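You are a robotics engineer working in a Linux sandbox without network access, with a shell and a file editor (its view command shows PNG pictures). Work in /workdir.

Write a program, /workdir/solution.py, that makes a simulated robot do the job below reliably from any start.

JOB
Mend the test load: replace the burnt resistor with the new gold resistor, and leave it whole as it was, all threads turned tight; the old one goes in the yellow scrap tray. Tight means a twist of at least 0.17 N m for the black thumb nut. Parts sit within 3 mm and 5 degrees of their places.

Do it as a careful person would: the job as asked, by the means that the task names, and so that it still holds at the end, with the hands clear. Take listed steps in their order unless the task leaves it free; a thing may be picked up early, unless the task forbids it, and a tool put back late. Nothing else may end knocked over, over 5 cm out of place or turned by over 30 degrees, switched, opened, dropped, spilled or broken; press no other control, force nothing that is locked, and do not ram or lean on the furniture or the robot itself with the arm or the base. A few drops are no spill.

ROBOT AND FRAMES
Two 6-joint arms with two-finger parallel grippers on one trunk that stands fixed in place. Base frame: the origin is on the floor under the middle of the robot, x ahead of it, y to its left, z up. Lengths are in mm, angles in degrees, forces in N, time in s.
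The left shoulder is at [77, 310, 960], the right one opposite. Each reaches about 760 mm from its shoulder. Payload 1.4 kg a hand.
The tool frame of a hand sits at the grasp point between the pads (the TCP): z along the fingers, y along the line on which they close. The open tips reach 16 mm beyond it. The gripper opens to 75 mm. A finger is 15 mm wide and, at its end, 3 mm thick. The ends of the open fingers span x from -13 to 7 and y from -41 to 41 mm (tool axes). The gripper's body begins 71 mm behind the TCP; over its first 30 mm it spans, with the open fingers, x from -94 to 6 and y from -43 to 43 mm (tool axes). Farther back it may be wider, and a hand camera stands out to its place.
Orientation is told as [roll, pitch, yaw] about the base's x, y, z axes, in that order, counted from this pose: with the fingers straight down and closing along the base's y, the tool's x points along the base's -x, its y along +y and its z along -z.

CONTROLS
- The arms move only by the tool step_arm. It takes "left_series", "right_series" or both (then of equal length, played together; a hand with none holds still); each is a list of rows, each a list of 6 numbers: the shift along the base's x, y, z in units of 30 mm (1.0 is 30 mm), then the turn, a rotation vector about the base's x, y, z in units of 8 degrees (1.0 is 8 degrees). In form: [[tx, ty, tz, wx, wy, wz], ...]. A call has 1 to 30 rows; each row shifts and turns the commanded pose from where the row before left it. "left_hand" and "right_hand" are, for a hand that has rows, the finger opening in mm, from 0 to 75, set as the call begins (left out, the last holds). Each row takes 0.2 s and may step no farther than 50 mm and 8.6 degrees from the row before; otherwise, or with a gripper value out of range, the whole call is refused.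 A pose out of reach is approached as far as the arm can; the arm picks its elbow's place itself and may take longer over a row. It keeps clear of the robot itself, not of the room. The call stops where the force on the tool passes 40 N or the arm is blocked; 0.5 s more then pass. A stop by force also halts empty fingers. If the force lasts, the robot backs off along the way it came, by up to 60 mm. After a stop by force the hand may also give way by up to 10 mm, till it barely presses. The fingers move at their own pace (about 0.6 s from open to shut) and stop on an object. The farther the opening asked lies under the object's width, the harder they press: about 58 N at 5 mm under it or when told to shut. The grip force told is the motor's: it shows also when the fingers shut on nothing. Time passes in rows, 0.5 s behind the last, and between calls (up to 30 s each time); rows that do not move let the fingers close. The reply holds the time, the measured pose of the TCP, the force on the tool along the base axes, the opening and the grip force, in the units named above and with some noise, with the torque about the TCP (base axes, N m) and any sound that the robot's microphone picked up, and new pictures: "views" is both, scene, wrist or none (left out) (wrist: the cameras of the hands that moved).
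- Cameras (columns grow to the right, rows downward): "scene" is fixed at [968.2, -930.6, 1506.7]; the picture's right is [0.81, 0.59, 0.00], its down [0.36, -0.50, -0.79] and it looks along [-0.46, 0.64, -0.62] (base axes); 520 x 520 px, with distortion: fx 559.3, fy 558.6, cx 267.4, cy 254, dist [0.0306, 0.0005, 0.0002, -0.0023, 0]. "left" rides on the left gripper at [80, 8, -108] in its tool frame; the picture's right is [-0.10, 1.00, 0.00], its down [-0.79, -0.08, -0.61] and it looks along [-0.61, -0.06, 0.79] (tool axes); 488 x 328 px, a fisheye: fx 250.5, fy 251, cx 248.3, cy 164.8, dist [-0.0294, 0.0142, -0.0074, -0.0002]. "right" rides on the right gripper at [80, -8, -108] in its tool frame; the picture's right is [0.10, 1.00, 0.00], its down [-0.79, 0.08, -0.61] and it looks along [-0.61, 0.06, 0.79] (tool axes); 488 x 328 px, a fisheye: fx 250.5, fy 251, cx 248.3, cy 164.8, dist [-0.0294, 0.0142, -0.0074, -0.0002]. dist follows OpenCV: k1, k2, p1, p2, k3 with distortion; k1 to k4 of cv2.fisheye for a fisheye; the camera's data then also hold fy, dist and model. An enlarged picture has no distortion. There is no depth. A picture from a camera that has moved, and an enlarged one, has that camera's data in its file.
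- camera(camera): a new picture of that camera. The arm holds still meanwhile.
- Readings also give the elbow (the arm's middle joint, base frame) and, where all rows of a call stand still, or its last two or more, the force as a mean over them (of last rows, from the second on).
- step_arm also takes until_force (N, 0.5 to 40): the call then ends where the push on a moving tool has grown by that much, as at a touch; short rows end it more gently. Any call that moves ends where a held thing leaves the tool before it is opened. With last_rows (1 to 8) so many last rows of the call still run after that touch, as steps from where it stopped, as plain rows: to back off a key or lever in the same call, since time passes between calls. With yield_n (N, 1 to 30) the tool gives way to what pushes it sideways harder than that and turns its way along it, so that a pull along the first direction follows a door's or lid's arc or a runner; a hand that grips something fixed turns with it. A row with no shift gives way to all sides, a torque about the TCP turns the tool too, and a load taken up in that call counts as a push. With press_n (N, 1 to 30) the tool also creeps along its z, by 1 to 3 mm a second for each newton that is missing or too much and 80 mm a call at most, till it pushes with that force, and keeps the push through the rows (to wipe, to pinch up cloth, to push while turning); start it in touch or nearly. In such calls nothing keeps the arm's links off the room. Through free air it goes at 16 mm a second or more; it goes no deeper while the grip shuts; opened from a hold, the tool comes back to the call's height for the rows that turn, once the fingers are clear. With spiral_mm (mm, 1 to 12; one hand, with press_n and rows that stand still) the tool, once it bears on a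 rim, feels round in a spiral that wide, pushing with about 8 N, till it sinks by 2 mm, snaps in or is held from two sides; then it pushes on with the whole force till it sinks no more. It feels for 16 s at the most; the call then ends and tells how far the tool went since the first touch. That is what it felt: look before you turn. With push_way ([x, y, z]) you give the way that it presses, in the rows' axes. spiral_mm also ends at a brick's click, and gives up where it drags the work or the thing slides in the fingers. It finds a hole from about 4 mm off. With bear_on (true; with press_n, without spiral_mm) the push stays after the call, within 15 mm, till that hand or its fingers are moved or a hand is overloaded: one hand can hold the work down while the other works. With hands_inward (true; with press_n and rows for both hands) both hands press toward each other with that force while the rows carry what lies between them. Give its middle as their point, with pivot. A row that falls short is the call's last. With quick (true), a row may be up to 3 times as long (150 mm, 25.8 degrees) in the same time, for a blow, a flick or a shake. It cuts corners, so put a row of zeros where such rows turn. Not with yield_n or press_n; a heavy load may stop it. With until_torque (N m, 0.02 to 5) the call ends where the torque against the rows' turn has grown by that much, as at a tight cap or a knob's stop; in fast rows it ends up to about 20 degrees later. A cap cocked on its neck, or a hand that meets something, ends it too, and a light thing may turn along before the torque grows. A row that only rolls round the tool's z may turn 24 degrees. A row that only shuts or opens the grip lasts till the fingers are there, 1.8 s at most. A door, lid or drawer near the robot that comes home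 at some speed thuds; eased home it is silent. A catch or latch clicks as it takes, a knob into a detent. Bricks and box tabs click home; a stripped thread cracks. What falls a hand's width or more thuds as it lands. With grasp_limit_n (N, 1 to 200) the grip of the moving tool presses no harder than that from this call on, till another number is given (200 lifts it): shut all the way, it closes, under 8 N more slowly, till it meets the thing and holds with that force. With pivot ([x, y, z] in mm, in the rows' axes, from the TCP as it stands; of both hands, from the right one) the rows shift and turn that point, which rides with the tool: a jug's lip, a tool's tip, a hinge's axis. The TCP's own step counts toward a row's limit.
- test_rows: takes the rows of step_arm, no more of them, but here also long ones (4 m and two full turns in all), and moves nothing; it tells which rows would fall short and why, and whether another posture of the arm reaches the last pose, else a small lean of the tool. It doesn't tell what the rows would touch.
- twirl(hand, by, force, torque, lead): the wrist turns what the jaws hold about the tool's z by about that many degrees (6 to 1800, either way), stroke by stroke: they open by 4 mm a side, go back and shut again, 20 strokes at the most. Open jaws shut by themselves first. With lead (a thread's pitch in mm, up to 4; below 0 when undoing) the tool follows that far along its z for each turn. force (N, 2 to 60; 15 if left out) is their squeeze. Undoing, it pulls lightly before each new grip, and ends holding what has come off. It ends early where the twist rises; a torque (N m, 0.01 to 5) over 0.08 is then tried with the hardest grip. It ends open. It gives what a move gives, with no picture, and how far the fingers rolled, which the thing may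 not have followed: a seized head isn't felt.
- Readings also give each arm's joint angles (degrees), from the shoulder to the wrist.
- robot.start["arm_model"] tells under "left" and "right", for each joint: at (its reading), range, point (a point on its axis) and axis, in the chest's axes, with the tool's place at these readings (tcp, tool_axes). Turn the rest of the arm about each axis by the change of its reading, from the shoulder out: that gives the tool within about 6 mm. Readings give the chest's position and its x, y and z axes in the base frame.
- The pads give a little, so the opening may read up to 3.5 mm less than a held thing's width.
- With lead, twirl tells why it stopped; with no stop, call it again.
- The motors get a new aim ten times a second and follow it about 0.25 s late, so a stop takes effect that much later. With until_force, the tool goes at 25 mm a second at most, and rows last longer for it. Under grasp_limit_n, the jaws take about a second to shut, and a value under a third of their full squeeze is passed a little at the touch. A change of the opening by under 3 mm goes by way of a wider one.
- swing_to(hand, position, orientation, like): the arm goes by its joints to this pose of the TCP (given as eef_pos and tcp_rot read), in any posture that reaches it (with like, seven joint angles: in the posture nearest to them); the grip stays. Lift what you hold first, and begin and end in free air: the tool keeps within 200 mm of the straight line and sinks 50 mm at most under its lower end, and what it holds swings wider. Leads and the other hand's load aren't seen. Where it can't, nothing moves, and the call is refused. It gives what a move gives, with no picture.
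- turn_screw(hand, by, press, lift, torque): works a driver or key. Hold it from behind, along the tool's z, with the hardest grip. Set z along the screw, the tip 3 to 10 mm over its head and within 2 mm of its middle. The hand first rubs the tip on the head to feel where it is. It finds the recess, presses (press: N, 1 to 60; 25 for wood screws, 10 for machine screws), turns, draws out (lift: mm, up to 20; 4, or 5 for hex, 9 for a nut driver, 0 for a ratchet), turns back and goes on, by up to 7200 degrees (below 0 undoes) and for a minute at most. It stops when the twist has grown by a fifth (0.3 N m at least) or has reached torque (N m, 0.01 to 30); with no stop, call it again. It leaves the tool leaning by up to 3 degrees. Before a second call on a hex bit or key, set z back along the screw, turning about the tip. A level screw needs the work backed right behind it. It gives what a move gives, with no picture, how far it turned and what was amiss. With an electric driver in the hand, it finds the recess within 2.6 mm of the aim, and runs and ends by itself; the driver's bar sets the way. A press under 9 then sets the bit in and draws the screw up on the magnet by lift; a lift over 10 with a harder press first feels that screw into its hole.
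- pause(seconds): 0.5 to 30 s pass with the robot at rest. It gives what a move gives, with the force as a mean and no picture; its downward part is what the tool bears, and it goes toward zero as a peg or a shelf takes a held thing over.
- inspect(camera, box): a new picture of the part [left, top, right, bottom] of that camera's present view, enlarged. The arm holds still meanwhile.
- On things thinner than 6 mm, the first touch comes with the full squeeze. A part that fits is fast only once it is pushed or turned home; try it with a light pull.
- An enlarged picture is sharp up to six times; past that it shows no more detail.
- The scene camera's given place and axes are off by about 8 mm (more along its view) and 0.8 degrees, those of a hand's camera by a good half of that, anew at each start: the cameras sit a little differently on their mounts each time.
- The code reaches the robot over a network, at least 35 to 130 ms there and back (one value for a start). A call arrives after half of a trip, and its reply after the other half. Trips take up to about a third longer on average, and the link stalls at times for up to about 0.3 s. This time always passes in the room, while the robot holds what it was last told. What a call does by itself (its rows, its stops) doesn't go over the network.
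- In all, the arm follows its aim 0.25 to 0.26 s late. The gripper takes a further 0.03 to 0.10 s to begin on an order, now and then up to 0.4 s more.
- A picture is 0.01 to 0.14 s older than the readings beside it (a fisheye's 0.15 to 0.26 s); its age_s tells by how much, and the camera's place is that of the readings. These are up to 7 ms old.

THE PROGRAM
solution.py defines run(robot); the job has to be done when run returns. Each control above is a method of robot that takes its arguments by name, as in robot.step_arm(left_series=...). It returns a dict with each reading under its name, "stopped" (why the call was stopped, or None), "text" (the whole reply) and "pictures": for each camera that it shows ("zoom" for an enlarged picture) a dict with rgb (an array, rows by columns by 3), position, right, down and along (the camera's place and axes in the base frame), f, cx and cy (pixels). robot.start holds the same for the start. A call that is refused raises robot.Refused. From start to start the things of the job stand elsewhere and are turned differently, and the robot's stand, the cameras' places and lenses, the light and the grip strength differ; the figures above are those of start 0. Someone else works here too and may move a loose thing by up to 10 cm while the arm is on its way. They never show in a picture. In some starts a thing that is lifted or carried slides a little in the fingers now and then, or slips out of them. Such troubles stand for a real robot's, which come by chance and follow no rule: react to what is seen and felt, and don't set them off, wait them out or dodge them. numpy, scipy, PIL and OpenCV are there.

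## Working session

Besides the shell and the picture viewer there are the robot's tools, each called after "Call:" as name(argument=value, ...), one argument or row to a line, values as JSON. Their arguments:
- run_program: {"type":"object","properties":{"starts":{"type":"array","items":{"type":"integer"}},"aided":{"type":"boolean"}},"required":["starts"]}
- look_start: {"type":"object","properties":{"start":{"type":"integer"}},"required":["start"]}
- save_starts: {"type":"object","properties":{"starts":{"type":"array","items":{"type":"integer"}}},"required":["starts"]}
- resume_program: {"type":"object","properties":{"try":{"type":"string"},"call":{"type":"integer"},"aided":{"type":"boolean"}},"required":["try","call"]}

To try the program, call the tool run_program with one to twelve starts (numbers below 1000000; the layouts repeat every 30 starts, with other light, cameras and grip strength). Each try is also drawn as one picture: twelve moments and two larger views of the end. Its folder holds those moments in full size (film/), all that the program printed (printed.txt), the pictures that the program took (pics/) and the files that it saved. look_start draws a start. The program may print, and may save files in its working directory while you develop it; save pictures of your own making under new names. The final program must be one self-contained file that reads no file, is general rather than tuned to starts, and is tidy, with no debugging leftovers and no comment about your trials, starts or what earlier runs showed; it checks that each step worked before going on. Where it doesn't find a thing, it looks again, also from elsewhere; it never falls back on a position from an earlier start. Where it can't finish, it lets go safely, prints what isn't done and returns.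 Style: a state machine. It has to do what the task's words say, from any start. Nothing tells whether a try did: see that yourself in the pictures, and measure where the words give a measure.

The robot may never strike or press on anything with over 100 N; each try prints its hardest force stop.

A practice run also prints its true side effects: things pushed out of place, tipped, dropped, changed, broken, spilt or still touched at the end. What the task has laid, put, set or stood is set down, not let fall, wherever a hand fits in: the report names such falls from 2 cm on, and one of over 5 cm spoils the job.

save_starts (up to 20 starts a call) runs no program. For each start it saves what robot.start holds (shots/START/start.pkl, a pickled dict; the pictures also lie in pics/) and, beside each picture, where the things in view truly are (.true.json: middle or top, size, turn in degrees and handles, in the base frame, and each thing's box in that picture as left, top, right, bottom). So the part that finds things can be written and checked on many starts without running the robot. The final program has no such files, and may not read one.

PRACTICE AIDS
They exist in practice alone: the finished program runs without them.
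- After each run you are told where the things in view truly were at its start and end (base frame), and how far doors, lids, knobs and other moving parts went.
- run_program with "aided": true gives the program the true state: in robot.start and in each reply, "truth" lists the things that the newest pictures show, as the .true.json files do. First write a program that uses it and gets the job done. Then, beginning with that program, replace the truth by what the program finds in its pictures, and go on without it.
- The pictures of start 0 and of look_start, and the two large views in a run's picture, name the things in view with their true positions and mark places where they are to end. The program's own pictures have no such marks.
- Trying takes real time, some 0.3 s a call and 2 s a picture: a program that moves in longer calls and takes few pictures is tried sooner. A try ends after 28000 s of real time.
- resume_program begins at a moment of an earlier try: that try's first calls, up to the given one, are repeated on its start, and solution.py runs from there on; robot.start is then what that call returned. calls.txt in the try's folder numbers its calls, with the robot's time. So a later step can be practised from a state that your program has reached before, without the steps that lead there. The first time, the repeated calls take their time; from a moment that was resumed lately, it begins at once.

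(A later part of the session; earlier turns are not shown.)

```bash
cd /workdir; cat src/h_swing.py src/i_job.py
```

```text
# ------------------------------------------------------------------ turning a nut

class Swing:
    """The hand's arc round a stud, from its low to its high yaw. A rise is the nut's height over its seat.

    The camera tells at both ends and in the middle where the stud lies for the arm in that posture.
    """

    def __init__(self, bench, nut, leans=(20, 24, 28, 32, 36)):
        self.bench, self.arm, self.nut, self.sightings = bench, bench.arm, nut, {}
        self.grip = nut.grips[0]
        ranges = {lean: self.range(hand_above(self.grip.tips, 0, lean)) for lean in leans}
        lean = max(leans, key=lambda lean: np.ptp(ranges[lean]) - 3 * lean)
        self.hand, (self.low, self.high) = hand_above(self.grip.tips, 0, lean), ranges[lean]
        if self.high - self.low < 40:
            raise Setback("the hand has no room to turn the nut")

    def range(self, hand):
        centre, ends = self.nut.seat[:3, 3], []
        for way in (-10, 10):
            yaw = self.arm.bearing(centre)
            for _ in range(10):
                yaw += way * self.bench.allows(flat(*centre, yaw + way) @ hand, self.grip, self.nut)
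            ends.append(yaw)
        spare = max(ends[1] - ends[0] - 180, 0) / 2
        return ends[0] + spare, ends[1] - spare

    def poses(self, yaws, rises):
        centres = [(self.arm.calibration.tool(joints) @ seen)[:3, 3] for joints, seen in self.sightings.values()]
        terms = np.polyfit(list(self.sightings), centres, 2) if len(centres) == 3 else [self.nut.seat[:3, 3]]
        return [flat(*(np.polyval(terms, yaw) + rise * UP), yaw) @ self.hand for yaw, rise in zip(yaws, rises)]

    def at(self, yaw, rise):
        return self.poses([yaw], [rise])[0]

    def sight(self, yaw):
        view = self.bench.sight_case(6)
        self.sightings[yaw] = view.joints, inverse(view.tool) @ self.nut.seat

    def measure(self, start, end, rise, opening=None):
        """Runs through the arc without touching the nut, and comes back to its start."""
        self.bench.travel(self.at(start, rise + 25), opening)
        self.bench.sight_case(8)
        for yaw in (start, (start + end) / 2, end):
            self.arm.go(self.at(yaw, rise))
            self.sight(yaw)
        self.arm.go(self.at(start, rise))

    def arc(self, start, end, rises, step):
        count = int(np.ceil(abs(end - start) / step)) + 1
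        return self.poses(np.linspace(start, end, count)[1:], np.linspace(*rises, count)[1:])

    def stroke(self, start, end, rise, force):
        """Grips the nut and turns it, following the thread. Returns its new rise."""
        new = float(np.clip(rise + (end - start) / 360 * THREAD_PITCH, 0, THREAD_LENGTH))
        self.arm.play(self.arc(start, end, (rise, new), 22), 0, wait=5, quick=True, grasp_limit_n=force)
        if abs(self.arm.width - self.grip.width) > 4:
            raise Setback("the fingers lost the nut")
        self.nut.place = raised(self.nut.seat, new)
        return new

    def back(self, start, end, rise):
        """Lets go of the nut and swings back."""
        self.arm.play(self.arc(end, start, (rise, rise), 22), self.grip.opening - 4, wait=2, quick=True)

    def rise_seen(self):
        self.bench.sight_case()
        self.bench.judge_seat(self.nut, self.bench.see(self.nut))
        if not self.nut.seated:
            raise Setback("the nut is not on its stud")
        return float(np.clip(self.nut.place[2, 3] - NUT_SEAT, 0, THREAD_LENGTH))

    def twist(self):
        """The twist that the hand puts on the nut, clockwise."""
        turn = self.arm.calibration.origin[:3, :3]
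        lever = (self.arm.tool[:3, 3] - self.nut.seat[:3, 3]) / 1000
        return (turn @ self.arm.moment + np.cross(lever, turn @ self.arm.force))[2]


# ------------------------------------------------------------------ the job

Step = namedtuple("Step", "words state part", defaults=[None])

CASE_LOOKOUTS = ((330, 130), (330, -20), (420, 60), (260, 250), (260, -100))    # in the base frame
NUDGES = ((0, 0), (1.2, 0), (-1.2, 0), (0, 1), (0, -1), (2.4, 0), (-2.4, 0))
FIRM_GRIP, LIGHT_GRIP = 40, 10
TIGHT = 0.3
TRIES = 7


class Job:
    """The state machine. Each state is a method that returns the next; each step of the agenda names its first."""

    def __init__(self, robot):
        self.robot, self.arm = robot, Arm(robot, "left")
        self.bench = bench = Bench(self.arm)
        self.agenda = [Step("move the right hand out of the way", self.make_room),
                       Step("find the case", self.find_case),
                       Step("calibrate hand and camera", self.calibrate),
                       Step("find the scrap tray and the new resistor", self.survey),
                       *(Step(f"take off the {part.name}", self.take_out, part) for part in (*bench.nuts, bench.cover)),
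                       Step("find the burnt resistor", self.find_burnt),
                       Step("take out the heat sink", self.take_out, bench.sink),
                       Step("read the labels", self.read_labels),
                       Step("put the burnt resistor in the scrap tray", self.scrap, bench.burnt),
                       *(Step(f"fit the {part.name}", self.put_in, part)
                         for part in (bench.spare, bench.sink, bench.cover, *bench.nuts)),
                       Step("take the hand clear", self.withdraw)]
        self.tries = 0
        self.goals = self.goal = self.way = self.swing = None

    @property
    def part(self):
        return self.agenda[0].part

    def run(self):
        state = self.begin
        while state:
            try:
                state = state()
            except (Setback, self.robot.Refused) as setback:
                print(f"Could not {self.agenda[0].words}: {setback}")
                self.tries += 1
                state = self.recover if self.tries <= TRIES else self.give_up

    def begin(self):
        """Starts the present step, or starts it anew."""
        self.tries += 1 / 4
        return self.agenda[0].state if self.tries <= TRIES else self.give_up

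    def finish(self):
        del self.agenda[0]
        self.tries, self.swing = 0, None
        return self.begin if self.agenda else None

    # ---- getting ready

    def make_room(self):
        right = Arm(self.robot, "right")
        if right.point[1] > -200:
            right.go(pose([230, -300, right.tool[2, 3]], FINGERS_DOWN))
        return self.finish

    def find_case(self):
        """Finds the red cover and sets the work frame by it."""
        arm, calibration = self.arm, self.arm.calibration
        height = apply(self.arm.chain.tool, GRIP_POINT)[2]
        spots = [np.array([x, y, height]) for x, y in CASE_LOOKOUTS]
        for _ in range(2 * len(spots)):
            if not spots:
                break
            spot = spots.pop(0)
            arm.go(arm.over(spot, -arm.bearing(spot)), opening=0)
            view = arm.look()
            red = is_red(*cv2.GaussianBlur(view.image, (0, 0), .8).transpose(2, 0, 1)[:3])
            for patch in patches(cv2.morphologyEx(red.astype(np.uint8), cv2.MORPH_CLOSE, None))[:1]:
                middle, size, yaw = outline_of(view.on_plane(patch[:, ::-1], view.eye[2] - 300), COVER)
                scale = np.ptp(COVER.corners[:, 1]) / max(size[1], 1)
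                guess = flat(*(view.eye + (np.r_[middle, view.eye[2] - 300] - view.eye) * scale), yaw)
                fit = view.fit(COVER, guess, [20, 20, 30, 6, 6, 6], reach=12)
                fit = view.fit(COVER, fit.pose, [20, 20, 30, 6, 6, 6], search=10, reach=3)
                if fit.support > .75 and fit.count > 220:
                    calibration.origin = inverse(flat(*(fit.pose[:3, 3] - COVER_SEAT * UP), heading(fit.pose)))
                    calibration.learn(calibration.place(view), fit._replace(pose=calibration.origin @ fit.pose),
                                      self.bench.cover.seat)
                    return self.finish
                if len(patch) > 400 and .5 < scale < 2 and length(guess[:2, 3] - [70, 0] - spot[:2]) > 60:
                    spots.insert(0, np.r_[guess[:2, 3] - [70, 0], height])
        raise Setback("no red cover is to be seen")

    def calibrate(self):
        """Looks at the case from several sides, and at the fingertips against the bare board."""
        arm, calibration = self.arm, self.arm.calibration
        for point, turn in (((-20, 40, 170), 15), ((-10, 60, 135), -45), ((-30, -20, 135), 40)):
            arm.go(arm.over(np.array(point, float), turn), opening=60)
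            self.bench.sight_case(16)
        tips = fingertip_shape(60)
        for point in ((-50, 160, 70), (-50, 200, 70), (-10, 150, 70), (-10, 200, 70)):
            arm.go(raised(arm.tool, max(120 - arm.point[2], 0)), *(raised(arm.over(np.array(point, float)), h) for h in (50, 0)))
            view = arm.look_at(apply(arm.tool, tips.corners), 20)
            view.camera, view.tool, view.hand = calibration.nominal_mount, np.eye(4), Shape([])
            fit = best(view.fit(tips, pose(depth * unit(GRIP_POINT - view.eye)), [8, 8, 8, .4, .4, .4], search=14)
                       for depth in range(-18, 19, 6))
            if fit.support > .7:
                calibration.camera_shift = GRIP_POINT - apply(fit.pose, GRIP_POINT)
                calibration.update()
                arm.go(raised(arm.tool, 60), arm.over(np.array([-40.0, 40, 135])))
                self.bench.sight_case(12)
                return self.finish
        raise Setback("the fingertips do not show clearly")

    def survey(self):
        for part, lookout in ((self.bench.tray, (-20, -130)), (self.bench.spare, (-40, 120))):
            self.bench.find(part, lookout)
        return self.finish

    def find_burnt(self):
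        self.bench.look_down_on((-10, 0), 130, square=True)
        self.bench.read_sockets()
        return self.finish

    def read_labels(self):
        self.bench.look_down_on((10, 0), 110, square=True)
        self.bench.read_label()
        return self.finish

    # ---- what is to be done with a part

    def take_out(self):
        part, bench = self.part, self.bench
        bench.locate(part)
        if bench.is_aside(part):
            return self.finish
        self.goals = bench.parking(part)
        return self.unscrew if part.shape is NUT and part.seated else self.plan_hold

    def scrap(self):
        part, bench = self.part, self.bench
        bench.locate(part)
        if not part.seated:
            bench.locate(bench.tray)
            if bench.is_in_tray(part):
                return self.finish
        self.goals = bench.tray_places()
        return self.plan_hold

    def put_in(self):
        part, bench = self.part, self.bench
        bench.locate(part)
        if part.seated:
            return self.run_down if part.shape is NUT else self.finish
        turns = range(0, 360, 15) if part.shape is NUT else [0]
        self.goals = [Goal(0, part.seat @ flat(0, 0, 0, turn)) for turn in turns]
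        ways = [way for way in bench.ways_to_hold(part)
                if way.grip.width == part.grips[0].width and hand_angles(inverse(way.hold))[1] > 0]
        self.way, _ = bench.choose(part, ways, self.goals)
        if self.way:
            return self.approach
        self.goals = bench.parking(part)
        return self.plan_hold

    # ---- picking and placing

    def plan_hold(self):
        self.way, _ = self.bench.choose(self.part, self.bench.ways_to_hold(self.part), self.goals)
        if not self.way:
            raise Setback(f"there is no way to take hold of the {self.part.name}")
        return self.approach

    def approach(self):
        """Brings the open fingers over the part, and looks whether it still lies as planned."""
        part, bench = self.part, self.bench
        planned = part.place
        for height in (50, part.shape.corners[:, 2].max() - self.way.grip.tips + 6):
            tool = raised(part.place @ inverse(self.way.hold), height)
            if height == 50:
                bench.travel(tool, self.way.grip.opening)
            else:
                self.arm.go(tool, step=10)
            if part.seated:
                bench.sight_case()
            else:
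                bench.see(part, 8)
            if part.shape is NUT:
                part.place = pose(part.place[:3, 3], planned[:3, :3]) if tilt(part.place) < 1 else part.place
            if max(misfit(part.shape, planned, part.place)) > 10:
                return self.begin
        return self.grasp

    def grasp(self):
        part, arm = self.part, self.arm
        tool = part.place @ inverse(self.way.hold)
        arm.go(raised(tool, arm.tool[2, 3] - tool[2, 3]), step=5)
        if not arm.feel(tool, 7, 3):
            raise Setback("the fingers met something")
        arm.shut(FIRM_GRIP)
        part.hold = inverse(arm.tool) @ part.place
        self.check_hold()
        return self.lift

    def lift(self):
        """Draws the part straight up, without forcing it."""
        part, arm = self.part, self.arm
        if not arm.feel(raised(arm.tool, (part.entry if part.seated else 0) + 8), 4, 12 if part.shape is BURNT else 7):
            raise Setback(f"the {part.name} does not come up")
        part.seated = False
        arm.go(raised(arm.tool, 12), step=6)
        return self.carry

    def check_hold(self):
        if abs(self.arm.width - self.way.grip.width) > 4:
            raise Setback(f"the fingers do not hold the {self.part.name}")

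    def carry(self):
        part, bench = self.part, self.bench
        self.check_hold()
        if part is bench.burnt:
            bench.locate(bench.tray)
            self.goals = bench.tray_places()
        else:
            with suppress(Setback):
                bench.see(part)
        ways = [self.way._replace(hold=part.hold)]
        _, self.goal = bench.choose(part, ways, self.goals)
        if self.goal is None:
            _, self.goal = bench.choose(part, ways, bench.parking(part))
        if self.goal is None:
            raise Setback(f"there is no place to put the {part.name}")
        to_seat = part.seat is not None and length((self.goal - part.seat)[:3, 3]) < 1
        if to_seat and part.shape is NUT:
            return self.start_thread
        bench.travel(raised(self.goal, part.entry + 20 if to_seat else 30) @ inverse(part.hold))
        self.check_hold()
        return self.insert if to_seat else self.set_down

    def set_down(self):
        """Lowers the part till it rests."""
        part, bench, arm = self.part, self.bench, self.arm
        if part is bench.burnt:
            before = bench.tray.place
            bench.see(bench.tray, 8)
            self.goal = bench.tray.place @ inverse(before) @ self.goal
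        else:
            with suppress(Setback):
                bench.see(part)
        tool = self.goal @ inverse(part.hold)
        arm.go(raised(tool, 25), step=8)
        if not arm.feel(raised(tool, 7), 9, 4):
            raise Setback("something lies in the way")
        if arm.feel(raised(tool, -14), 2.5, 3):
            raise Setback("there is no ground under the part")
        return self.let_go

    def align(self, target):
        """Brings the held part to a pose over the case, looking at both."""
        part, bench = self.part, self.bench
        for attempt in range(7):
            self.check_hold()
            bench.sight_case()
            bench.see(part)
            if part.shape is NUT:
                target = pose(target[:3, 3], rot([0, 0, heading(part.place)]))
            sideways, upward = misfit(part.shape, part.place, target)
            if sideways < .5 + .1 * attempt and upward < 1.5:
                return
            higher = max(part.place[2, 3] - target[2, 3] - 8, 0) if attempt == 0 else 0
            self.arm.go(raised(target, min(higher, 6)) @ inverse(part.hold), step=6)
        raise Setback(f"the {part.name} does not come into line")

    def insert(self):
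        """Lowers the part into its seat; where it catches, tries a little to the side."""
        part, arm = self.part, self.arm
        for nudge in NUDGES:
            self.align(pose([*nudge, part.entry + 4]) @ self.goal)
            above = arm.tool
            arm.feel(raised(above, -part.entry - 20), 2.5, 4)
            if self.bench.where(part)[2, 3] - self.goal[2, 3] < 2.5:
                return self.press_home if part is self.bench.spare else self.let_go
            arm.feel(raised(arm.tool, above[2, 3] - arm.tool[2, 3] + 1), 4, 7)
        raise Setback(f"the {part.name} does not go in")

    def press_home(self):
        """Presses the resistor into its socket and tries it with a light pull."""
        arm = self.arm
        for give in (7, 10, 12):
            arm.feel(raised(arm.tool, -20), 2, give)
            arm.relax()
            if not arm.feel(raised(arm.tool, 8), 1.5, 2.5):
                arm.feel(raised(arm.tool, -20), 3, give)
                return self.let_go
        raise Setback("the resistor does not snap in")

    def let_go(self):
        part, arm = self.part, self.arm
        arm.relax()
        part.place, part.hold = self.bench.where(part), None
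        arm.open(self.way.grip.opening)
        arm.go(raised(arm.tool, 30), step=10)
        return self.begin

    # ---- the nuts

    def unscrew(self):
        """Turns the nut, stroke by stroke, till it lifts off."""
        nut, arm = self.part, self.arm
        self.swing = swing = Swing(self.bench, nut)
        ends = swing.low, swing.high
        swing.measure(*ends, nut.place[2, 3] - NUT_SEAT + 6, swing.grip.opening)
        rise = swing.rise_seen()
        arm.go(swing.at(swing.low, rise), step=4)
        strokes = int((THREAD_LENGTH - rise + .3) / THREAD_PITCH * 360 / np.ptp(ends)) + 1
        for count in range(1, strokes + 5):
            rise = swing.stroke(*ends, rise, FIRM_GRIP if count == 1 else 16)
            if count >= strokes:
                hold = inverse(arm.tool) @ nut.place
                if arm.feel(raised(arm.tool, 8), 2, 3.5):
                    self.way, nut.hold, nut.seated = Way(0, swing.grip, hold), hold, False
                    arm.shut(FIRM_GRIP)
                    arm.go(raised(arm.tool, 12), step=6)
                    return self.carry
                arm.play([swing.at(swing.high, rise)])
            swing.back(*ends, rise)
            if count % 4 == 1:
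                swing.sight(swing.low)
                arm.play([swing.at(swing.low, rise)])
        raise Setback("the nut does not come off")

    def start_thread(self):
        """Sets the nut on its stud, gives it a first turn and tries it with a light pull."""
        nut, arm, bench = self.part, self.arm, self.bench
        self.swing = swing = Swing(bench, nut, [round(hand_angles(inverse(nut.hold))[1])])
        centred, top = swing.hand, THREAD_LENGTH + 6
        swing.measure(swing.high, swing.low, top + 5)
        for nudge in NUDGES:
            self.align(pose([*nudge, top]) @ nut.seat)
            swing.sight(swing.high)
            swing.hand = inverse(flat(*(nut.seat[:3, 3] + top * UP), swing.high)) @ raised(arm.tool, top + NUT_SEAT - nut.place[2, 3])
            arm.feel(swing.at(swing.high, 0), 1.5, 2)
            rise = THREAD_LENGTH - 2
            arm.play(swing.arc(swing.high, swing.low, (rise, rise - .5), 8))
            if not arm.feel(swing.at(swing.low, top), 2, 3):
                arm.relax()
                nut.hold, nut.seated, nut.place = None, True, raised(nut.seat, THREAD_LENGTH - .5)
                arm.open(swing.grip.opening)
                swing.hand = centred
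                arm.go(swing.at(swing.high, THREAD_LENGTH))
                return self.run_down
            arm.go(swing.at(swing.high, top + 2))
        raise Setback("the thread does not take")

    def run_down(self):
        """Turns the nut down with a grip so light that it slips when the nut is seated."""
        nut, arm = self.part, self.arm
        if not self.swing:
            self.swing = Swing(self.bench, nut)
            self.swing.measure(self.swing.high, self.swing.low, nut.place[2, 3] - NUT_SEAT + 6, self.swing.grip.opening)
        swing = self.swing
        ends = swing.high, swing.low
        for _ in range(12):
            rise = swing.rise_seen()
            swing.sight(swing.high)
            arm.go(swing.at(swing.high, rise), step=4)
            if rise < .7:
                return self.tighten
            for _ in range(np.clip(int(rise / THREAD_PITCH * 360 / np.ptp(ends)), 1, 5)):
                rise = swing.stroke(*ends, rise, LIGHT_GRIP)
                swing.back(*ends, rise)
        raise Setback("the nut does not go down")

    def tighten(self):
        """Turns the nut on in small steps till the twist is well over what is asked."""
        arm, swing = self.arm, self.swing
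        for _ in range(4):
            arm.shut(FIRM_GRIP)
            for yaw in np.arange(swing.high, swing.low, -4)[1:]:
                arm.play([swing.at(yaw, 0)])
                if swing.twist() > TIGHT:
                    arm.relax()
                    arm.open(swing.grip.opening)
                    arm.go(raised(arm.tool, 40), step=10)
                    return self.finish
            swing.back(swing.high, swing.low, 0)
        raise Setback("the nut does not get tight")

    # ---- ends and setbacks

    def withdraw(self):
        self.bench.look_down_on((-20, 0), 190)
        print("The test load is mended.")
        return self.finish

    def recover(self):
        """Goes on with a part that is still held and free; else lets go, backs off and starts the step anew."""
        part, arm = self.part, self.arm
        arm.relax()
        self.swing = None
        if part and part.hold is not None:
            if abs(arm.width - self.way.grip.width) <= 4 and arm.feel(raised(arm.tool, part.entry + 8), 4, 7):
                part.seated = False
                return self.carry
            arm.relax()
            part.place, part.hold = self.bench.where(part), None
        if arm.squeeze > 3:
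            arm.open(min(arm.width + 14, 75))
        arm.go(raised(arm.tool, np.clip(130 - arm.point[2], 0, 50)), step=10)
        return self.begin

    def give_up(self):
        """Sets down what is held, takes the hand clear and tells what is left undone."""
        part, arm = self.part, self.arm
        if part and part.hold is not None:
            with suppress(Setback, self.robot.Refused):
                _, goal = self.bench.choose(part, [self.way._replace(hold=part.hold)], self.bench.parking(part))
                if goal is not None:
                    self.bench.travel(raised(goal, 15) @ inverse(part.hold))
            with suppress(Setback, self.robot.Refused):
                arm.feel(raised(arm.tool, -arm.point[2]), 3, 3)
        for move in (arm.relax, lambda: arm.open(min(arm.width + 14, 75)), lambda: arm.go(raised(arm.tool, 60), step=10)):
            with suppress(Setback, self.robot.Refused):
                move()
        print("Not done: " + "; ".join(step.words for step in self.agenda))


def run(robot):
    Job(robot).run()
```

```bash
cd /workdir; cat dev/dbg.py dev/mk.sh dev/extra.py; echo ------; cat dev/mock.py; echo -----; cat dev/lib.py dev/sh.py dev/plot.py
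```

```text
# ---- dev-only logging
import pickle as _pk, time as _tm, os as _os, sys as _sys, glob as _glob, json as _json
DBG={'views':[],'calls':[],'fits':[]}
_G=globals()
class _Spy:
    def __init__(s,r): s._r=r; s.n=0
    def __getattr__(s,k):
        a=getattr(s._r,k)
        if not callable(a) or k=='Refused': return a
        def f(**kw):
            r=a(**kw); s.n+=1
            if 'truth' in r: DBG['truth']=r['truth']
            DBG['n']=s.n; DBG['clock']=r.get('clock',DBG.get('clock'))
            DBG['calls'].append((k,kw,{a:b for a,b in r.items() if a not in('pictures','text')}))
            if r.get('stopped'): say('STOP',r['stopped'][:250])
            if r.get('heard'): say('SOUND',r['heard'])
            return r
        return f
_log=open('log.txt','w')
def say(*a):
    np.set_printoptions(precision=2,suppress=True,linewidth=200)
    _print(f"[{DBG.get('n',0)} {DBG.get('clock',0)}]",*[round(float(x),2) if isinstance(x,(float,np.floating)) else x for x in a],file=_log,flush=True)
_print=print
def print(*a): _print(*a); say('PRINT',*a)
_view=Arm.view
def _v(self,picture):
    v=_view(self,picture); v.n=DBG.get('n',0)
    DBG['views'].append(dict(n=v.n,joints=v.joints,width=self.width,camera=v.camera,tool=v.tool,truth=DBG.get('truth')))
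    return v
Arm.view=_v
def _name(shape):
    if len(shape.solids)>8: return 'case%d'%len(shape.solids)
    return next((n for n,s in _G.items() if s is shape and n.isupper()),'tips')
_fit=View.fit
def _f(self,shape,guess,spread,others=(),*a,**k):
    r=_fit(self,shape,guess,spread,others,*a,**k); name=_name(shape)
    DBG['fits'].append((getattr(self,'n',0),name,guess,r.pose,r.support,r.count,self.camera.copy(),spread,[(_name(s),p) for s,p in others],a,k))
    say('  fit',name,r.pose[:3,3],rotvec(r.pose),'d',difference(guess,r.pose)[:3],'sup',r.support,r.count)
    return r
View.fit=_f
_play=Arm.play
def _p(self,path,opening=None,wait=0,**k):
    r=_play(self,path,opening,wait,**k); who=_sys._getframe(1).f_code.co_name
    if who in('go','feel','relax','stroke','back'): who=_sys._getframe(2).f_code.co_name+'.'+who
    say('  ',who,'at',self.point.round(1),hand_angles(self.tool).round(),'err',difference(path[-1],self.tool).round(1) if path else '','F',self.force,'M',self.moment,'w',self.width,self.squeeze)
    return r
Arm.play=_p
_tw=Swing.twist
def _t(self):
    r=_tw(self); say('   twist %.3f'%r); return r
Swing.twist=_t
def _consts(): return {n:o for n,o in _G.items() if isinstance(o,(type,Shape)) and not n.startswith('_') or n.startswith('is_')}
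class _P(_pk.Pickler):
    def persistent_id(s,o):
        if isinstance(o,_Spy): return 'robot'
        if isinstance(o,np.ndarray) and o.shape==(328,488,4): return 'image'
        return s.ids.get(id(o))
class _U(_pk.Unpickler):
    def persistent_load(s,k): return s.robot if k=='robot' else np.zeros((328,488,4),np.float32) if k=='image' else _G[k]
STATES=[n for n,f in vars(Job).items() if callable(f) and n not in('__init__','run','align','check_hold') and f.__code__.co_argcount==1]
def _wrap(n):
    f=getattr(Job,n)
    def g(self):
        say('STATE',n,'|',self.agenda[0].words,'tries',self.tries)
        _os.makedirs('ckpt',exist_ok=True)
        with open('ckpt/%04d_%s.pkl'%(DBG.get('n',0),n),'wb') as o:
            p=_P(o); p.ids={id(v):k for k,v in _consts().items()}; p.dump(self)
        if n=='finish': _pk.dump(DBG,open('dbg.pkl','wb')); say('TRUTH',[(t['name'][:9],t['centre'],t.get('yaw'),t.get('tilt')) for t in DBG.get('truth') or [] if 'centre' in t and any(w in t['name'] for w in('nut','resistor','sink','cover','case','kit board','tray'))])
        if _os.path.exists('/workdir/tmp/ABORT') or _os.path.exists('ABORT'): raise RuntimeError('aborted')
        return f(self)
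    g.__name__=n; setattr(Job,n,g)
START=int(_os.getcwd().split('start')[-1].split('_')[0]) if 'start' in _os.getcwd() else -1
if _os.path.exists('/workdir/dev/extra.py'): exec(open('/workdir/dev/extra.py').read())
for _n in STATES: _wrap(_n)
def run(robot):
    spy=_Spy(robot)
    try:
        if robot.start.get('clock',0)>0:
            path=open('/workdir/dev/resume.txt').read().strip(); u=_U(open(path,'rb')); u.robot=spy; job=u.load()
            n,state=_os.path.basename(path)[:-4].split('_',1); spy.n=DBG['n']=int(n)
            first=[getattr(job,state)]; begin=job.begin
            job.begin=lambda: (delattr(job,'begin'),first[0])[1]
            job.run()
        else: Job(spy).run()
    except Exception:
        import traceback; t=traceback.format_exc(); say(t); print('CRASH',t[-300:])
    finally: _pk.dump(DBG,open('dbg.pkl','wb'))
#!/bin/sh
cd /workdir; cat src/[a-z]_*.py dev/dbg.py > solution.py; python -c "import ast;ast.parse(open('solution.py').read())"
if START==10: TIGHT=2.0
------
"""kinematic mock with oracle fits: checks logic, reach and clearances"""
import sys; sys.path.insert(0,'/workdir/dev')
from lib import *
import lib, tab, traceback
rng=np.random.default_rng(0)
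class Ob:
    def __init__(s,name,shape,place,col): s.name,s.shape,s.place,s.col=name,shape,place,np.array(col,float); s.fixed=None; s.turns=0
class Mock:
    class Refused(Exception): pass
    def __init__(s,n,verbose=False):
        s.start=pickle.load(open(f'/workdir/shots/{n}/start.pkl','rb')); T=tab.truth(n); s.verbose=verbose
        c=np.array([t for t in T if t['name']=='red vented cover'][0]['centre']); s.W=W=flat(c[0],c[1],800)
        g=[t for t in T if t['name']=='gold resistor' and t['centre'][2]!=826][0]; y=[t for t in T if t['name']=='yellow scrap tray']
        R=rot([0,0,g['yaw']+90])
        if g['tilt']>45: R=R@rot([90*(1 if n%4 else -1),0,0])
        elif g['tilt']:
            out=np.array([-1,0,0]) if g['centre'][0]-c[0]<-60 else np.array([1,0,0]) if g['centre'][0]-c[0]>60 else np.array([0,1,0])
            R=rot(np.cross(UP,out)*g['tilt'])@R
        G,K=(220,170,40),(30,30,30)
        s.obs=[Ob('nutL',NUT,W@flat(0,72,55),K),Ob('nutR',NUT,W@flat(0,-72,55),K),Ob('cover',COVER,W@flat(0,0,52),(210,70,60)),Ob('sink',SINK,W@flat(0,0,36),K),
               Ob('burnt',BURNT,W@flat(0,0,16),(60,48,35)),Ob('spare',RESISTOR,pose(np.array(g['centre'])-10*R[:,2],R),G),
               Ob('tray',Shape(TRAY.solids+[Prism(rectangle(0,0,120,90),0,4)]),flat(*y[0]['centre'][:2],808,y[0]['yaw']+90) if y else W@flat(0,-175,8),(230,200,30))]
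        s.O={o.name:o for o in s.obs}
        for k in('nutL','nutR'): s.O[k].fixed='thread'
        s.O['burnt'].fixed='snap'
        s.static=[Ob('case',case_shape(()),W,(150,150,155)),Ob('board',BOARD,W,(80,170,165))]+[Ob('gold',RESISTOR,W@flat(0,y,16),G) for y in(-42,42)]
        s.ch={k:Chain(s.start,k) for k in('left','right')}; s.cmd={k:s.ch[k].tool.copy() for k in s.ch}; s.tool=dict(s.cmd); s.q={k:s.ch[k].zero.copy() for k in s.ch}
        s.mount=inverse(s.ch['left'].tool)@camera_pose(s.start['pictures']['left']); s.w=75.; s.held=None; s.t=0; s.n=0; s.pics=0; s.mz=0; s.bad=set(); s.mingap=(99,'')
        s.lens=View(s.start['pictures']['left'],0)
    def reply(s,**k):
        s.n+=1; r=dict(stopped=None,text='',clock=s.t,**k)
        for a in s.ch:
            T=s.tool[a]; y,l,ro=hand_angles(T); q=np.zeros(7); q[MOVING_JOINTS]=s.q[a]
            r.update({a+'_eef_pos':T[:3,3],a+'_tcp_rot':[ro,-l,y],a+'_joint angles':q,a+'_width':s.w,a+'_grip_force':20*(s.held is not None),a+'_wrist_force':[0,0,0],a+'_moment':[0,0,s.mz]})
        return r
    def support(s,o,P):
        L=inverse(s.W)@P; x,y=L[:2,3]
        if abs(x)<3 and o.name.startswith('nut') and abs(abs(y)-72)<3: return 861
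        if abs(x)<3 and abs(y)<3: return 800+{'cover':52,'sink':36,'spare':16,'burnt':16}[o.name]
        if (abs((inverse(s.O['tray'].place)@P)[:2,3])<[57,42]).all(): return s.O['tray'].place[2,3]+4
        return 808 if abs(x+10)<85 and abs(y)<235 else 800
    def step_arm(s,left_series=None,right_series=None,left_hand=None,quick=False,grasp_limit_n=None):
        a='left' if left_series else 'right'; rows=np.array(left_series or right_series)*np.repeat([30,8],3)
        assert len(rows)<=30
        for r in rows:
            if length(r[:3])>50*(3 if quick else 1) or length(r[3:])>8.6*(3 if quick else 1): raise Exception(f'row too long {r}')
        if left_hand is not None:
            if left_hand>0 and s.held:
                o=s.held; s.held=None
                if not o.fixed:
                    p=Part('',o.shape,0,0); p.place=o.place; up=resting(p)[:3,2]; m=apply(o.place,o.shape.corners.mean(0)); ax=np.cross(up,UP)
                    if length(ax)>1e-6: o.place=about(m,unit(ax)*np.degrees(np.arcsin(length(ax))))@o.place
                    fall=apply(o.place,o.shape.corners)[:,2].min()-s.support(o,o.place); o.place=raised(o.place,-fall)
                    if fall>3: s.bad.add(f'fall {o.name} {fall:.0f}')
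            if left_hand>0 or not s.held: s.w=left_hand
            if left_hand==0 and not s.held:
                T=s.tool['left']; g=apply(T,GRIP_POINT); o=min(s.obs[:6],key=lambda o:o.shape.gaps(apply(inverse(o.place),[g]))[0])
                if o.shape.gaps(apply(inverse(o.place),[g]))[0]<0:
                    s.held=o; s.rel=inverse(T)@o.place; s.w=np.ptp(apply(s.rel,o.shape.solids[-1].corners)[:,1])
        for r in rows:
            s.t+=.2; old=s.tool[a]; s.cmd[a]=moved(s.cmd[a],r); qc=s.ch[a].solve(s.cmd[a],s.q[a]); T=s.ch[a].place(np.clip(s.q[a],qc-JOINT_DRAG*.9,qc+JOINT_DRAG*.9)); o=s.held if a=='left' else None
            if o:
                P=T@s.rel
                if o.fixed=='thread':
                    d=wrap(heading(T)-heading(old)); s.mz=0
                    o.turns+=d/360
                    if o.turns<0: s.mz=min(-o.turns*360*.03,.5); o.turns=max(o.turns,-.1)
                    z=855+np.clip(o.turns,0,6); side=length(P[:2,3]-o.place[:2,3])
                    if side>2.5: s.bad.add(f'nut pushed {side:.0f}')
                    o.place=flat(*o.place[:2,3],z)
                    if o.turns>6: o.fixed=None
                    else: T=raised(T,z-P[2,3])
                elif o.fixed=='snap':
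                    if P[2,3]-816>5: o.fixed=None
                    else: T=raised(T,816-P[2,3])
                if not o.fixed:
                    d=s.support(o,P)-apply(P,o.shape.corners)[:,2].min()
                    if d>0 and (d<25 and not(o.name=='spare' and s.support(o,P)==808 and tilt(P)>8 and tilt(P)<18)): T=raised(T,d)
                    o.place=T@s.rel
                    if o.name.startswith('nut') and s.support(o,P)==861 and d>-.1 and wrap(heading(T)-heading(old))<-2: o.fixed='thread'; o.turns=6
                    if o.name=='spare' and s.support(o,P)==816 and d>5: o.fixed='snap'
            q=s.ch[a].solve(T,s.q[a]); assert q is not None
            if (q<s.ch[a].limits[:,0]).any() or (q>s.ch[a].limits[:,1]).any(): s.bad.add('limit '+a)
            s.q[a]=q; s.tool[a]=T
            if a=='left':
                pts=apply(T,hand_probes(round(s.w))); pts=pts[pts[:,2]<900]
                if len(pts):
                    for b in s.obs+s.static:
                        if b is s.held: continue
                        g=b.shape.gaps(apply(inverse(b.place),pts)).min()
                        if g<s.mingap[0]: s.mingap=(round(g,1),b.name,s.n)
                    if pts[:,2].min()<800: s.bad.add('table')
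        s.t+=.6
        return s.reply()
    def render(s,pic,size):
        C=s.tool['left']@s.mount; pic=dict(pic,position=C[:3,3],right=C[:3,0],down=C[:3,1],along=C[:3,2],rgb=np.zeros((*size,3),np.uint8))
        v=View(pic,s.w); v.camera=C; px=np.stack(np.meshgrid(np.arange(size[1]),np.arange(size[0])),-1).reshape(-1,2)
        G=v.on_plane(px,800); D=G-v.eye; t=np.ones(len(px)); col=np.tile([90.,86,80],(len(px),1))
        for o in s.obs+s.static:
            back=inverse(o.place); e=apply(back,v.eye)
            for so in o.shape.solids:
                u=v.project(apply(o.place,Shape([so]).probes(30))); I=np.flatnonzero(((px>=u.min(0)-3)&(px<=u.max(0)+3)).all(1))
                d=D[I]@back[:3,:3].T; rate=d@so.planes[:,:3].T; out=so.planes[:,:3]@e+so.planes[:,3]; cr=-out/np.where(abs(rate)<1e-9,1e-9,rate)
                en=np.where(rate<0,cr,0).max(1); le=np.where(rate>=0,cr,9).min(1); hit=(en<le)&(en<t[I]); J=I[hit]; t[J]=en[hit]; col[J]=o.col
                if o.shape is RESISTOR:
                    p=e+d[hit]*en[hit,None]; ink=(p[:,2]>19.9)&(abs(p[:,1])<4)&(np.sin(p[:,0]*.6+(p[:,0]/14)**2+p[:,1]*.3)>.3)&(p[:,0]<12); col[J[ink]]*=.3
        pic['rgb']=col.reshape(*size,3).astype(np.uint8); s.pics+=1; return pic
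    def camera(s,camera): return s.reply(pictures={camera:s.render(s.start['pictures']['left'],(328,488))})
    def inspect(s,camera,box):
        l=s.lens; assert box[2]>box[0] and box[3]>box[1] and min(box)>=0
        u=(np.array([[box[0],box[1]],[box[2],box[3]],[box[0],box[3]],[box[2],box[1]]])-l.centre)/l.focal; r=np.hypot(*u.T)[:,None]+1e-9; u=u/r*np.tan(np.minimum(r,1.1))
        f=200/np.ptp(u,axis=0).max(); return s.reply(pictures={'zoom':s.render(dict(f=f,cx=-u[:,0].min()*f,cy=-u[:,1].min()*f),tuple((np.ptp(u,axis=0)*f+1).astype(int)[::-1]))})
def oracle(self,shape,guess,spread,others=(),search=0,turn=0,reach=1.5):
    M=lib.M; info=np.diag([100.]*6)
    if not shape.solids: return Fit(np.eye(4),1.,50,info)
    toV=self.camera@inverse(M.tool['left']@M.mount)
    if len(shape.solids)>8: cands=[M.W]
    else: cands=[o.place for o in M.obs if o.shape is shape or (shape is BLOCK and o.name=='spare') or (shape is TRAY_OUTLINE and o.name=='tray')]
    out=[]
    for P in cands:
        P=toV@P
        if shape is NUT: alts=[P@flat(0,0,0,heading(guess)-heading(P))]
        elif shape is BLOCK: alts=[rolled(P,a,b) for a in(0,90,180,270) for b in(0,180)]
        else: alts=[P,P@flat(0,0,0,180)]
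        out+=alts
    P=min(out,key=lambda P:length(difference(guess,P)))
    d=difference(guess,P); n=len(self.visible_edges(shape,P,others))
    if length(d[:3])>search+reach+12 or length(d[3:])>30: return Fit(guess,0.,0,info*0)
    return Fit(moved(P,rng.normal(0,1,6)*.05),.9,n,info)
View.fit=oracle
def one(n,verbose):
    M=lib.M=Mock(n); t0=time.time(); job=Job(M); trace=[]
    orig=job.finish
    for name in [k for k,f in vars(Job).items() if callable(f) and k in('approach','carry','let_go','recover','tighten')]:
        def w(f=getattr(job,name),name=name):
            r=f()
            if name=='carry': trace.append(f"{job.part.name[:5]}>{job.goal[:2,3].round().astype(int)}{heading(job.goal):.0f}/{hand_angles(job.goal@inverse(job.part.hold))[:2].round().astype(int)}")
            if name=='tighten': trace.append(f'swing{job.swing.high-job.swing.low:.0f}' if job.swing else '')
            if verbose: print(name,M.n,job.agenda[0].words)
            return r
        setattr(job,name,w)
    try: job.run()
    except Exception: traceback.print_exc()
    L={o.name:inverse(M.W)@o.place for o in M.obs}
    print(n,'calls',M.n,'pics',M.pics,'t',round(M.t),'cpu',round(time.time()-t0),M.bad,M.mingap,'spare',L['spare'][:3,3].round(1),round(heading(L['spare'])),'nuts',[round(M.O[k].turns,2) for k in('nutL','nutR')]); print('   ',' '.join(trace),flush=True)
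if __name__=='__main__':
    for n in sys.argv[1:]:
        if n!='v': one(int(n),'v' in sys.argv)
-----
import glob,json,pickle,os,sys,time
sys.path[:0]=['/workdir/dev','/workdir']
from mont import mont
for f in sorted(glob.glob('/workdir/src/[a-z]_*.py')): exec(compile(open(f).read(),f,'exec'))
np.set_printoptions(precision=2,suppress=True,linewidth=200)
def loadpic(f):
    f=f[:-4] if f.endswith('.png') else f
    d=json.load(open(f+'.json')); d['rgb']=cv2.imread(f+'.png')[:,:,::-1].copy(); return d
def overlay(v,items,k=1,others=(),gain=1.):
    items=[(*i,others)[:3] for i in items]
    im=cv2.resize(np.clip(255*(v.image[:,:,2::-1]/255)**(1/gain),0,255).astype(np.uint8),None,fx=k,fy=k,interpolation=cv2.INTER_CUBIC)
    for j,(shape,place,others) in enumerate(items):
        rows=shape.edges(apply(inverse(place),v.eye)); P=apply(place,rows[:,:3]); ok=v.sees(P,others)
        for u,o in zip(v.project(P),ok):
            if o: cv2.circle(im,tuple(np.round(((u+.5)*k-.5)*16).astype(int)),12,[(0,255,0),(255,0,255),(255,255,0),(0,128,255)][j%4],-1,cv2.LINE_AA,4)
    return im
def shape_of(n): return case_shape(() if n=='case10' else (-42,42)) if n.startswith('case') else globals().get(n)
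class Run:
    def __init__(s,d):
        s.d='/workdir/runs/'+d; s.D=pickle.load(open(s.d+'/dbg.pkl','rb')); s.views={v['n']:v for v in s.D['views']}
        num=lambda f:int(os.path.basename(f).split('_')[0])
        fs=sorted([f for f in glob.glob(s.d+'/pics/*.png') if num(f)>0],key=num); s.files=dict(zip(sorted(s.views)[::-1],fs[::-1]))
        s.start=int(d.split('start')[1])
    def view(s,n):
        m=s.views[n]; v=View(loadpic(s.files[n]),m['width']); v.joints=m['joints']; v.camera=m['camera']; v.tool=m['tool']; v.truth=m['truth']; v.n=n; return v
    def fits(s,n=None,name=None): return [f for f in s.D['fits'] if (n is None or f[0]==n) and (name is None or f[1]==name)]
    def over(s,n,k=1,gain=1.):
        v=s.view(n); fs=s.fits(n)
        if fs: v.tool=fs[-1][6]@inverse(v.camera)@v.tool; v.camera=fs[-1][6]
        return overlay(v,[(shape_of(f[1]),f[3],[(shape_of(n),p) for n,p in f[8]] if len(f)>8 else ()) for f in fs if shape_of(f[1])],k,gain=gain)
    def calls(s,a,b):
        for i,(k,kw,r) in enumerate(s.D['calls'][a-1:b],a):
            if 'left_eef_pos' in r: print(i,k,len(kw.get('left_series',[])),(np.sum(kw.get('left_series',[[0]*6]),0)*np.repeat([30,8],3)).round(1),r['left_eef_pos'],r['left_tcp_rot'],np.array(r['left_joint angles'])[MOVING_JOINTS].round(0),r['left_wrist_force'],r['left_width'],(r['stopped'] or '')[:40])
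import sys; sys.path.insert(0,'/workdir/dev')
from lib import *
R=Run(sys.argv[1]); cols=int(sys.argv[2]); sz=int(sys.argv[3]); gain=float(sys.argv[4])
ns=[int(x) for x in sys.argv[5:]]
ns=[n for n in ns if n in R.views]
mont([R.over(n,2 if R.view(n).image.shape[0]<400 else 1,gain=gain) for n in ns],cols,(sz,int(sz*.8)),'tmp/a.jpg',ns)
import numpy as np, cv2
def scatter(x,y,xl,yl,title='',size=(420,330),c=None,line=False):
    im=np.full((size[1],size[0],3),255,np.uint8)
    f=lambda a,b:(int((a-xl[0])/(xl[1]-xl[0])*(size[0]-1)),int((yl[1]-b)/(yl[1]-yl[0])*(size[1]-1)))
    def ticks(l):
        s=10**np.floor(np.log10((l[1]-l[0])/2)); s=s/2 if (l[1]-l[0])/s<4 else s*2 if (l[1]-l[0])/s>12 else s
        return np.arange(np.ceil(l[0]/s)*s,l[1]+1e-9,s)
    for t in ticks(xl): cv2.line(im,f(t,yl[0]),f(t,yl[1]),(120,)*3 if abs(t)<1e-9 else (225,)*3); cv2.putText(im,'%g'%round(t,3),(f(t,0)[0]+1,size[1]-3),0,.35,(0,0,0))
    for t in ticks(yl): cv2.line(im,f(xl[0],t),f(xl[1],t),(120,)*3 if abs(t)<1e-9 else (225,)*3); cv2.putText(im,'%g'%round(t,3),(1,f(0,t)[1]-1),0,.35,(0,0,0))
    C=[(200,0,0),(0,0,220),(0,150,0),(200,0,200),(0,140,255),(120,120,0)]
    for i,(a,b) in enumerate(zip(x,y)):
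        col=C[0 if c is None else int(c[i])%6]; cv2.circle(im,f(a,b),1,col,-1)
        if line and i and (c is None or c[i]==c[i-1]): cv2.line(im,f(x[i-1],y[i-1]),f(a,b),col)
    cv2.putText(im,title,(40,14),0,.5,(0,0,0)); return im
def save(ims,cols,f='tmp/p.png'):
    while len(ims)%cols: ims.append(ims[0]*0+255)
    cv2.imwrite(f,np.vstack([np.hstack(ims[i:i+cols]) for i in range(0,len(ims),cols)]))
```

```bash
cd /workdir; cat dev/an20.py; echo ----; cat dev/an22.py; echo ----; cat dev/an23.py; echo; echo ----; cat dev/an21.py; echo ---; cat dev/an27.py
```

```text
import sys; sys.path.insert(0,'/workdir/dev')
from lib import *
def joints_data(d):
    R=Run(d); st=pickle.load(open(f'/workdir/shots/{R.start%30}/start.pkl','rb')); ch=Chain(st,'left')
    cmd=ch.tool.copy(); qc=ch.zero.copy(); q=ch.zero.copy(); out=[]
    for i,(k,kw,r) in enumerate(R.D['calls'],1):
        if k!='step_arm' or 'left_series' not in kw: continue
        qc0=qc; q0=q; traj=[]
        for row in np.array(kw['left_series'])*np.repeat([30,8],3):
            cmd=moved(cmd,row); n=ch.solve(cmd,qc); qc=qc if n is None else n; traj.append(qc)
        T=read_pose(r,'left'); told=np.array(r['left_joint angles'])[MOVING_JOINTS]; q=ch.solve(T,told); q=told if q is None else q
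        if r['stopped']: cmd=T; qc=q
        out.append(dict(n=i,qc0=qc0,q0=q0,qc=qc,q=q,traj=np.array(traj),F=np.array(r['left_wrist_force']),M=np.array(r['left_moment']),w=r['left_width'],g=r['left_grip_force'],T=T,cmd=cmd.copy(),kw=kw))
    return ch,out
if __name__=='__main__':
    ch,D=joints_data(sys.argv[1])
    for x in D:
        if int(sys.argv[2])<=x['n']<=int(sys.argv[3]): print(x['n'],'dqc',x['qc']-x['qc0'],'dq',x['q']-x['q0'],'qc-q',x['qc']-x['q'],'pre',x['qc']-x['q0'])
----
from an20 import *
from plot import *
def rpy_round(T,d):
    y,l,r=np.round(hand_angles(T),d); return pose(T[:3,3].round(1),hand_at(np.zeros(3),y,l,r)[:3,:3])
def rec(R,f):
    st=pickle.load(open(f'/workdir/shots/{R.start%30}/start.pkl','rb')); cmd=read_pose(st,'left'); out=[]
    for i,(k,kw,r) in enumerate(R.D['calls'],1):
        if k!='step_arm' or 'left_series' not in kw: continue
        for row in np.array(kw['left_series'])*np.repeat([30,8],3): cmd=f(cmd,row)
        T=read_pose(r,'left')
        if r['stopped']: cmd=T
        if length(r['left_wrist_force'])<5: out.append(np.r_[difference(T,cmd),i])
    return np.array(out)
H={'pos':lambda c,r:moved(c,np.r_[r[:3].round(1),r[3:]]),'rv.1':lambda c,r:moved(c,r.round(1)),'rv.01':lambda c,r:moved(c,np.r_[r[:3].round(1),r[3:].round(2)]),
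'rpy.1':lambda c,r:rpy_round(moved(c,r),1),'rpy.01':lambda c,r:rpy_round(moved(c,r),2)}
Rs=[Run(d) for d in ['012_start14','012_start10','012_start2','012_start6']]
for n,f in H.items(): print(n,*[np.sqrt((rec(R,f)[:,:6]**2).mean(0)).round(2) for R in Rs])
ims=[]
for R in Rs[1:]:
    o=rec(R,H['pos'])
    for j in (0,1,2,5): ims.append(scatter(o[:,6],o[:,j],(0,o[-1,6]),(-8,8) if j<3 else (-1.5,1.5),f'{R.start} {j}',size=(380,250)))
save(ims,4)
----
from an20 import *
import sys
R=Run(sys.argv[1]); st=pickle.load(open(f'/workdir/shots/{R.start%30}/start.pkl','rb')); cmd=read_pose(st,'left'); out=[]
for i,(k,kw,r) in enumerate(R.D['calls'],1):
    if k!='step_arm' or 'left_series' not in kw: continue
    rows=np.array(kw['left_series'])*np.repeat([30,8],3)
    for row in rows: cmd=moved(cmd,row)
    T=read_pose(r,'left')
    if r['stopped']: cmd=T
    if int(sys.argv[2])<=i<=int(sys.argv[3]): print(i,len(rows),np.abs(rows).max(0).round(0),{a:b for a,b in kw.items() if a!='left_series'},difference(T,cmd).round(1),np.array(r['left_wrist_force']),np.array(r['left_joint angles'])[MOVING_JOINTS].round())

----
from an20 import *
from plot import *
ims=[]
for c,d in enumerate(['012_start14','012_start10','012_start2']):
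    ch,D=joints_data(d)
    D=[x for x in D if length(x['F'])<5.5]
    n=np.array([x['n'] for x in D]); Y=np.array([x['qc']-x['q'] for x in D]); big=[np.abs(x['qc']-x['q0']).max()>4 for x in D]
    for j in (0,1,2,4): ims.append(scatter(n,Y[:,j],(0,n.max()),(-1.5,1.5),f'{d} joint {j}',c=big,size=(380,260)))
save(ims,4)
R=Run('012_start2'); print(set(repr(r.get('heard')) for k,kw,r in R.D['calls'])); print(R.D['calls'][300][2].keys())
---
from lib import *
def nut(r,lo,hole): return Shape([Prism(circle(0,0,r,48),lo,15,DARK),Prism(circle(0,0,7),0,3)],[mark(circle(0,0,hole),15,DARK)])
Rs=[Run(d) for d in ('012_start14','012_start10','012_start6','012_start2')]
def truthpose(R,n,near):
    T=R.views[n]['truth']; c=[t for t in T if t['name']=='test load case']
    if not c: return None
    c=np.array(c[0]['centre'])*[1,1,0]+[0,0,807.5]; return min((np.array(t['centre'])-c for t in T if 'nut' in t['name']),key=lambda p:length(p-near))
V=[]
for R in Rs:
    V+=[('seat',R.view(f[0]),flat(0,72*np.sign(f[2][1,3]),55)) for f in R.D['fits'] if f[1]=='NUT' and f[0]<130 and abs(f[2][2,3]-55)<2.5 and abs(f[2][0,3])<3]
R=Rs[3]; H=[f for f in R.D['fits'] if f[1]=='NUT' and f[0]>1105 and f[0]<1800 and R.fits(f[0]-1,'COVER')]
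for f in H[::12]:
    p=truthpose(R,f[0],f[3][:3,3]); V.append(('held',R.view(f[0]),pose(p,f[3][:3,:3])))
for par in ((12.2,3,3.35),(12.25,2.8,3.35),(12.3,3,3.4)):
    S=nut(*par); out={'seat':[],'held':[]}
    for k,v,T in V:
        f=v.fit(S,T,[5,5,3.5,3,3,5],(),3); ray=unit(T[:3,3]+[0,0,7.5]-v.eye); d=apply(f.pose,7.5*UP)-apply(T,7.5*UP)
        out[k].append([d@ray,*(d-(d@ray)*ray),f.support,f.count,tilt(f.pose)])
    for k,o in out.items(): o=np.array(o); print(par,k,len(o),o.mean(0),o.std(0)); print('   ',o[:,0].round(1))
```

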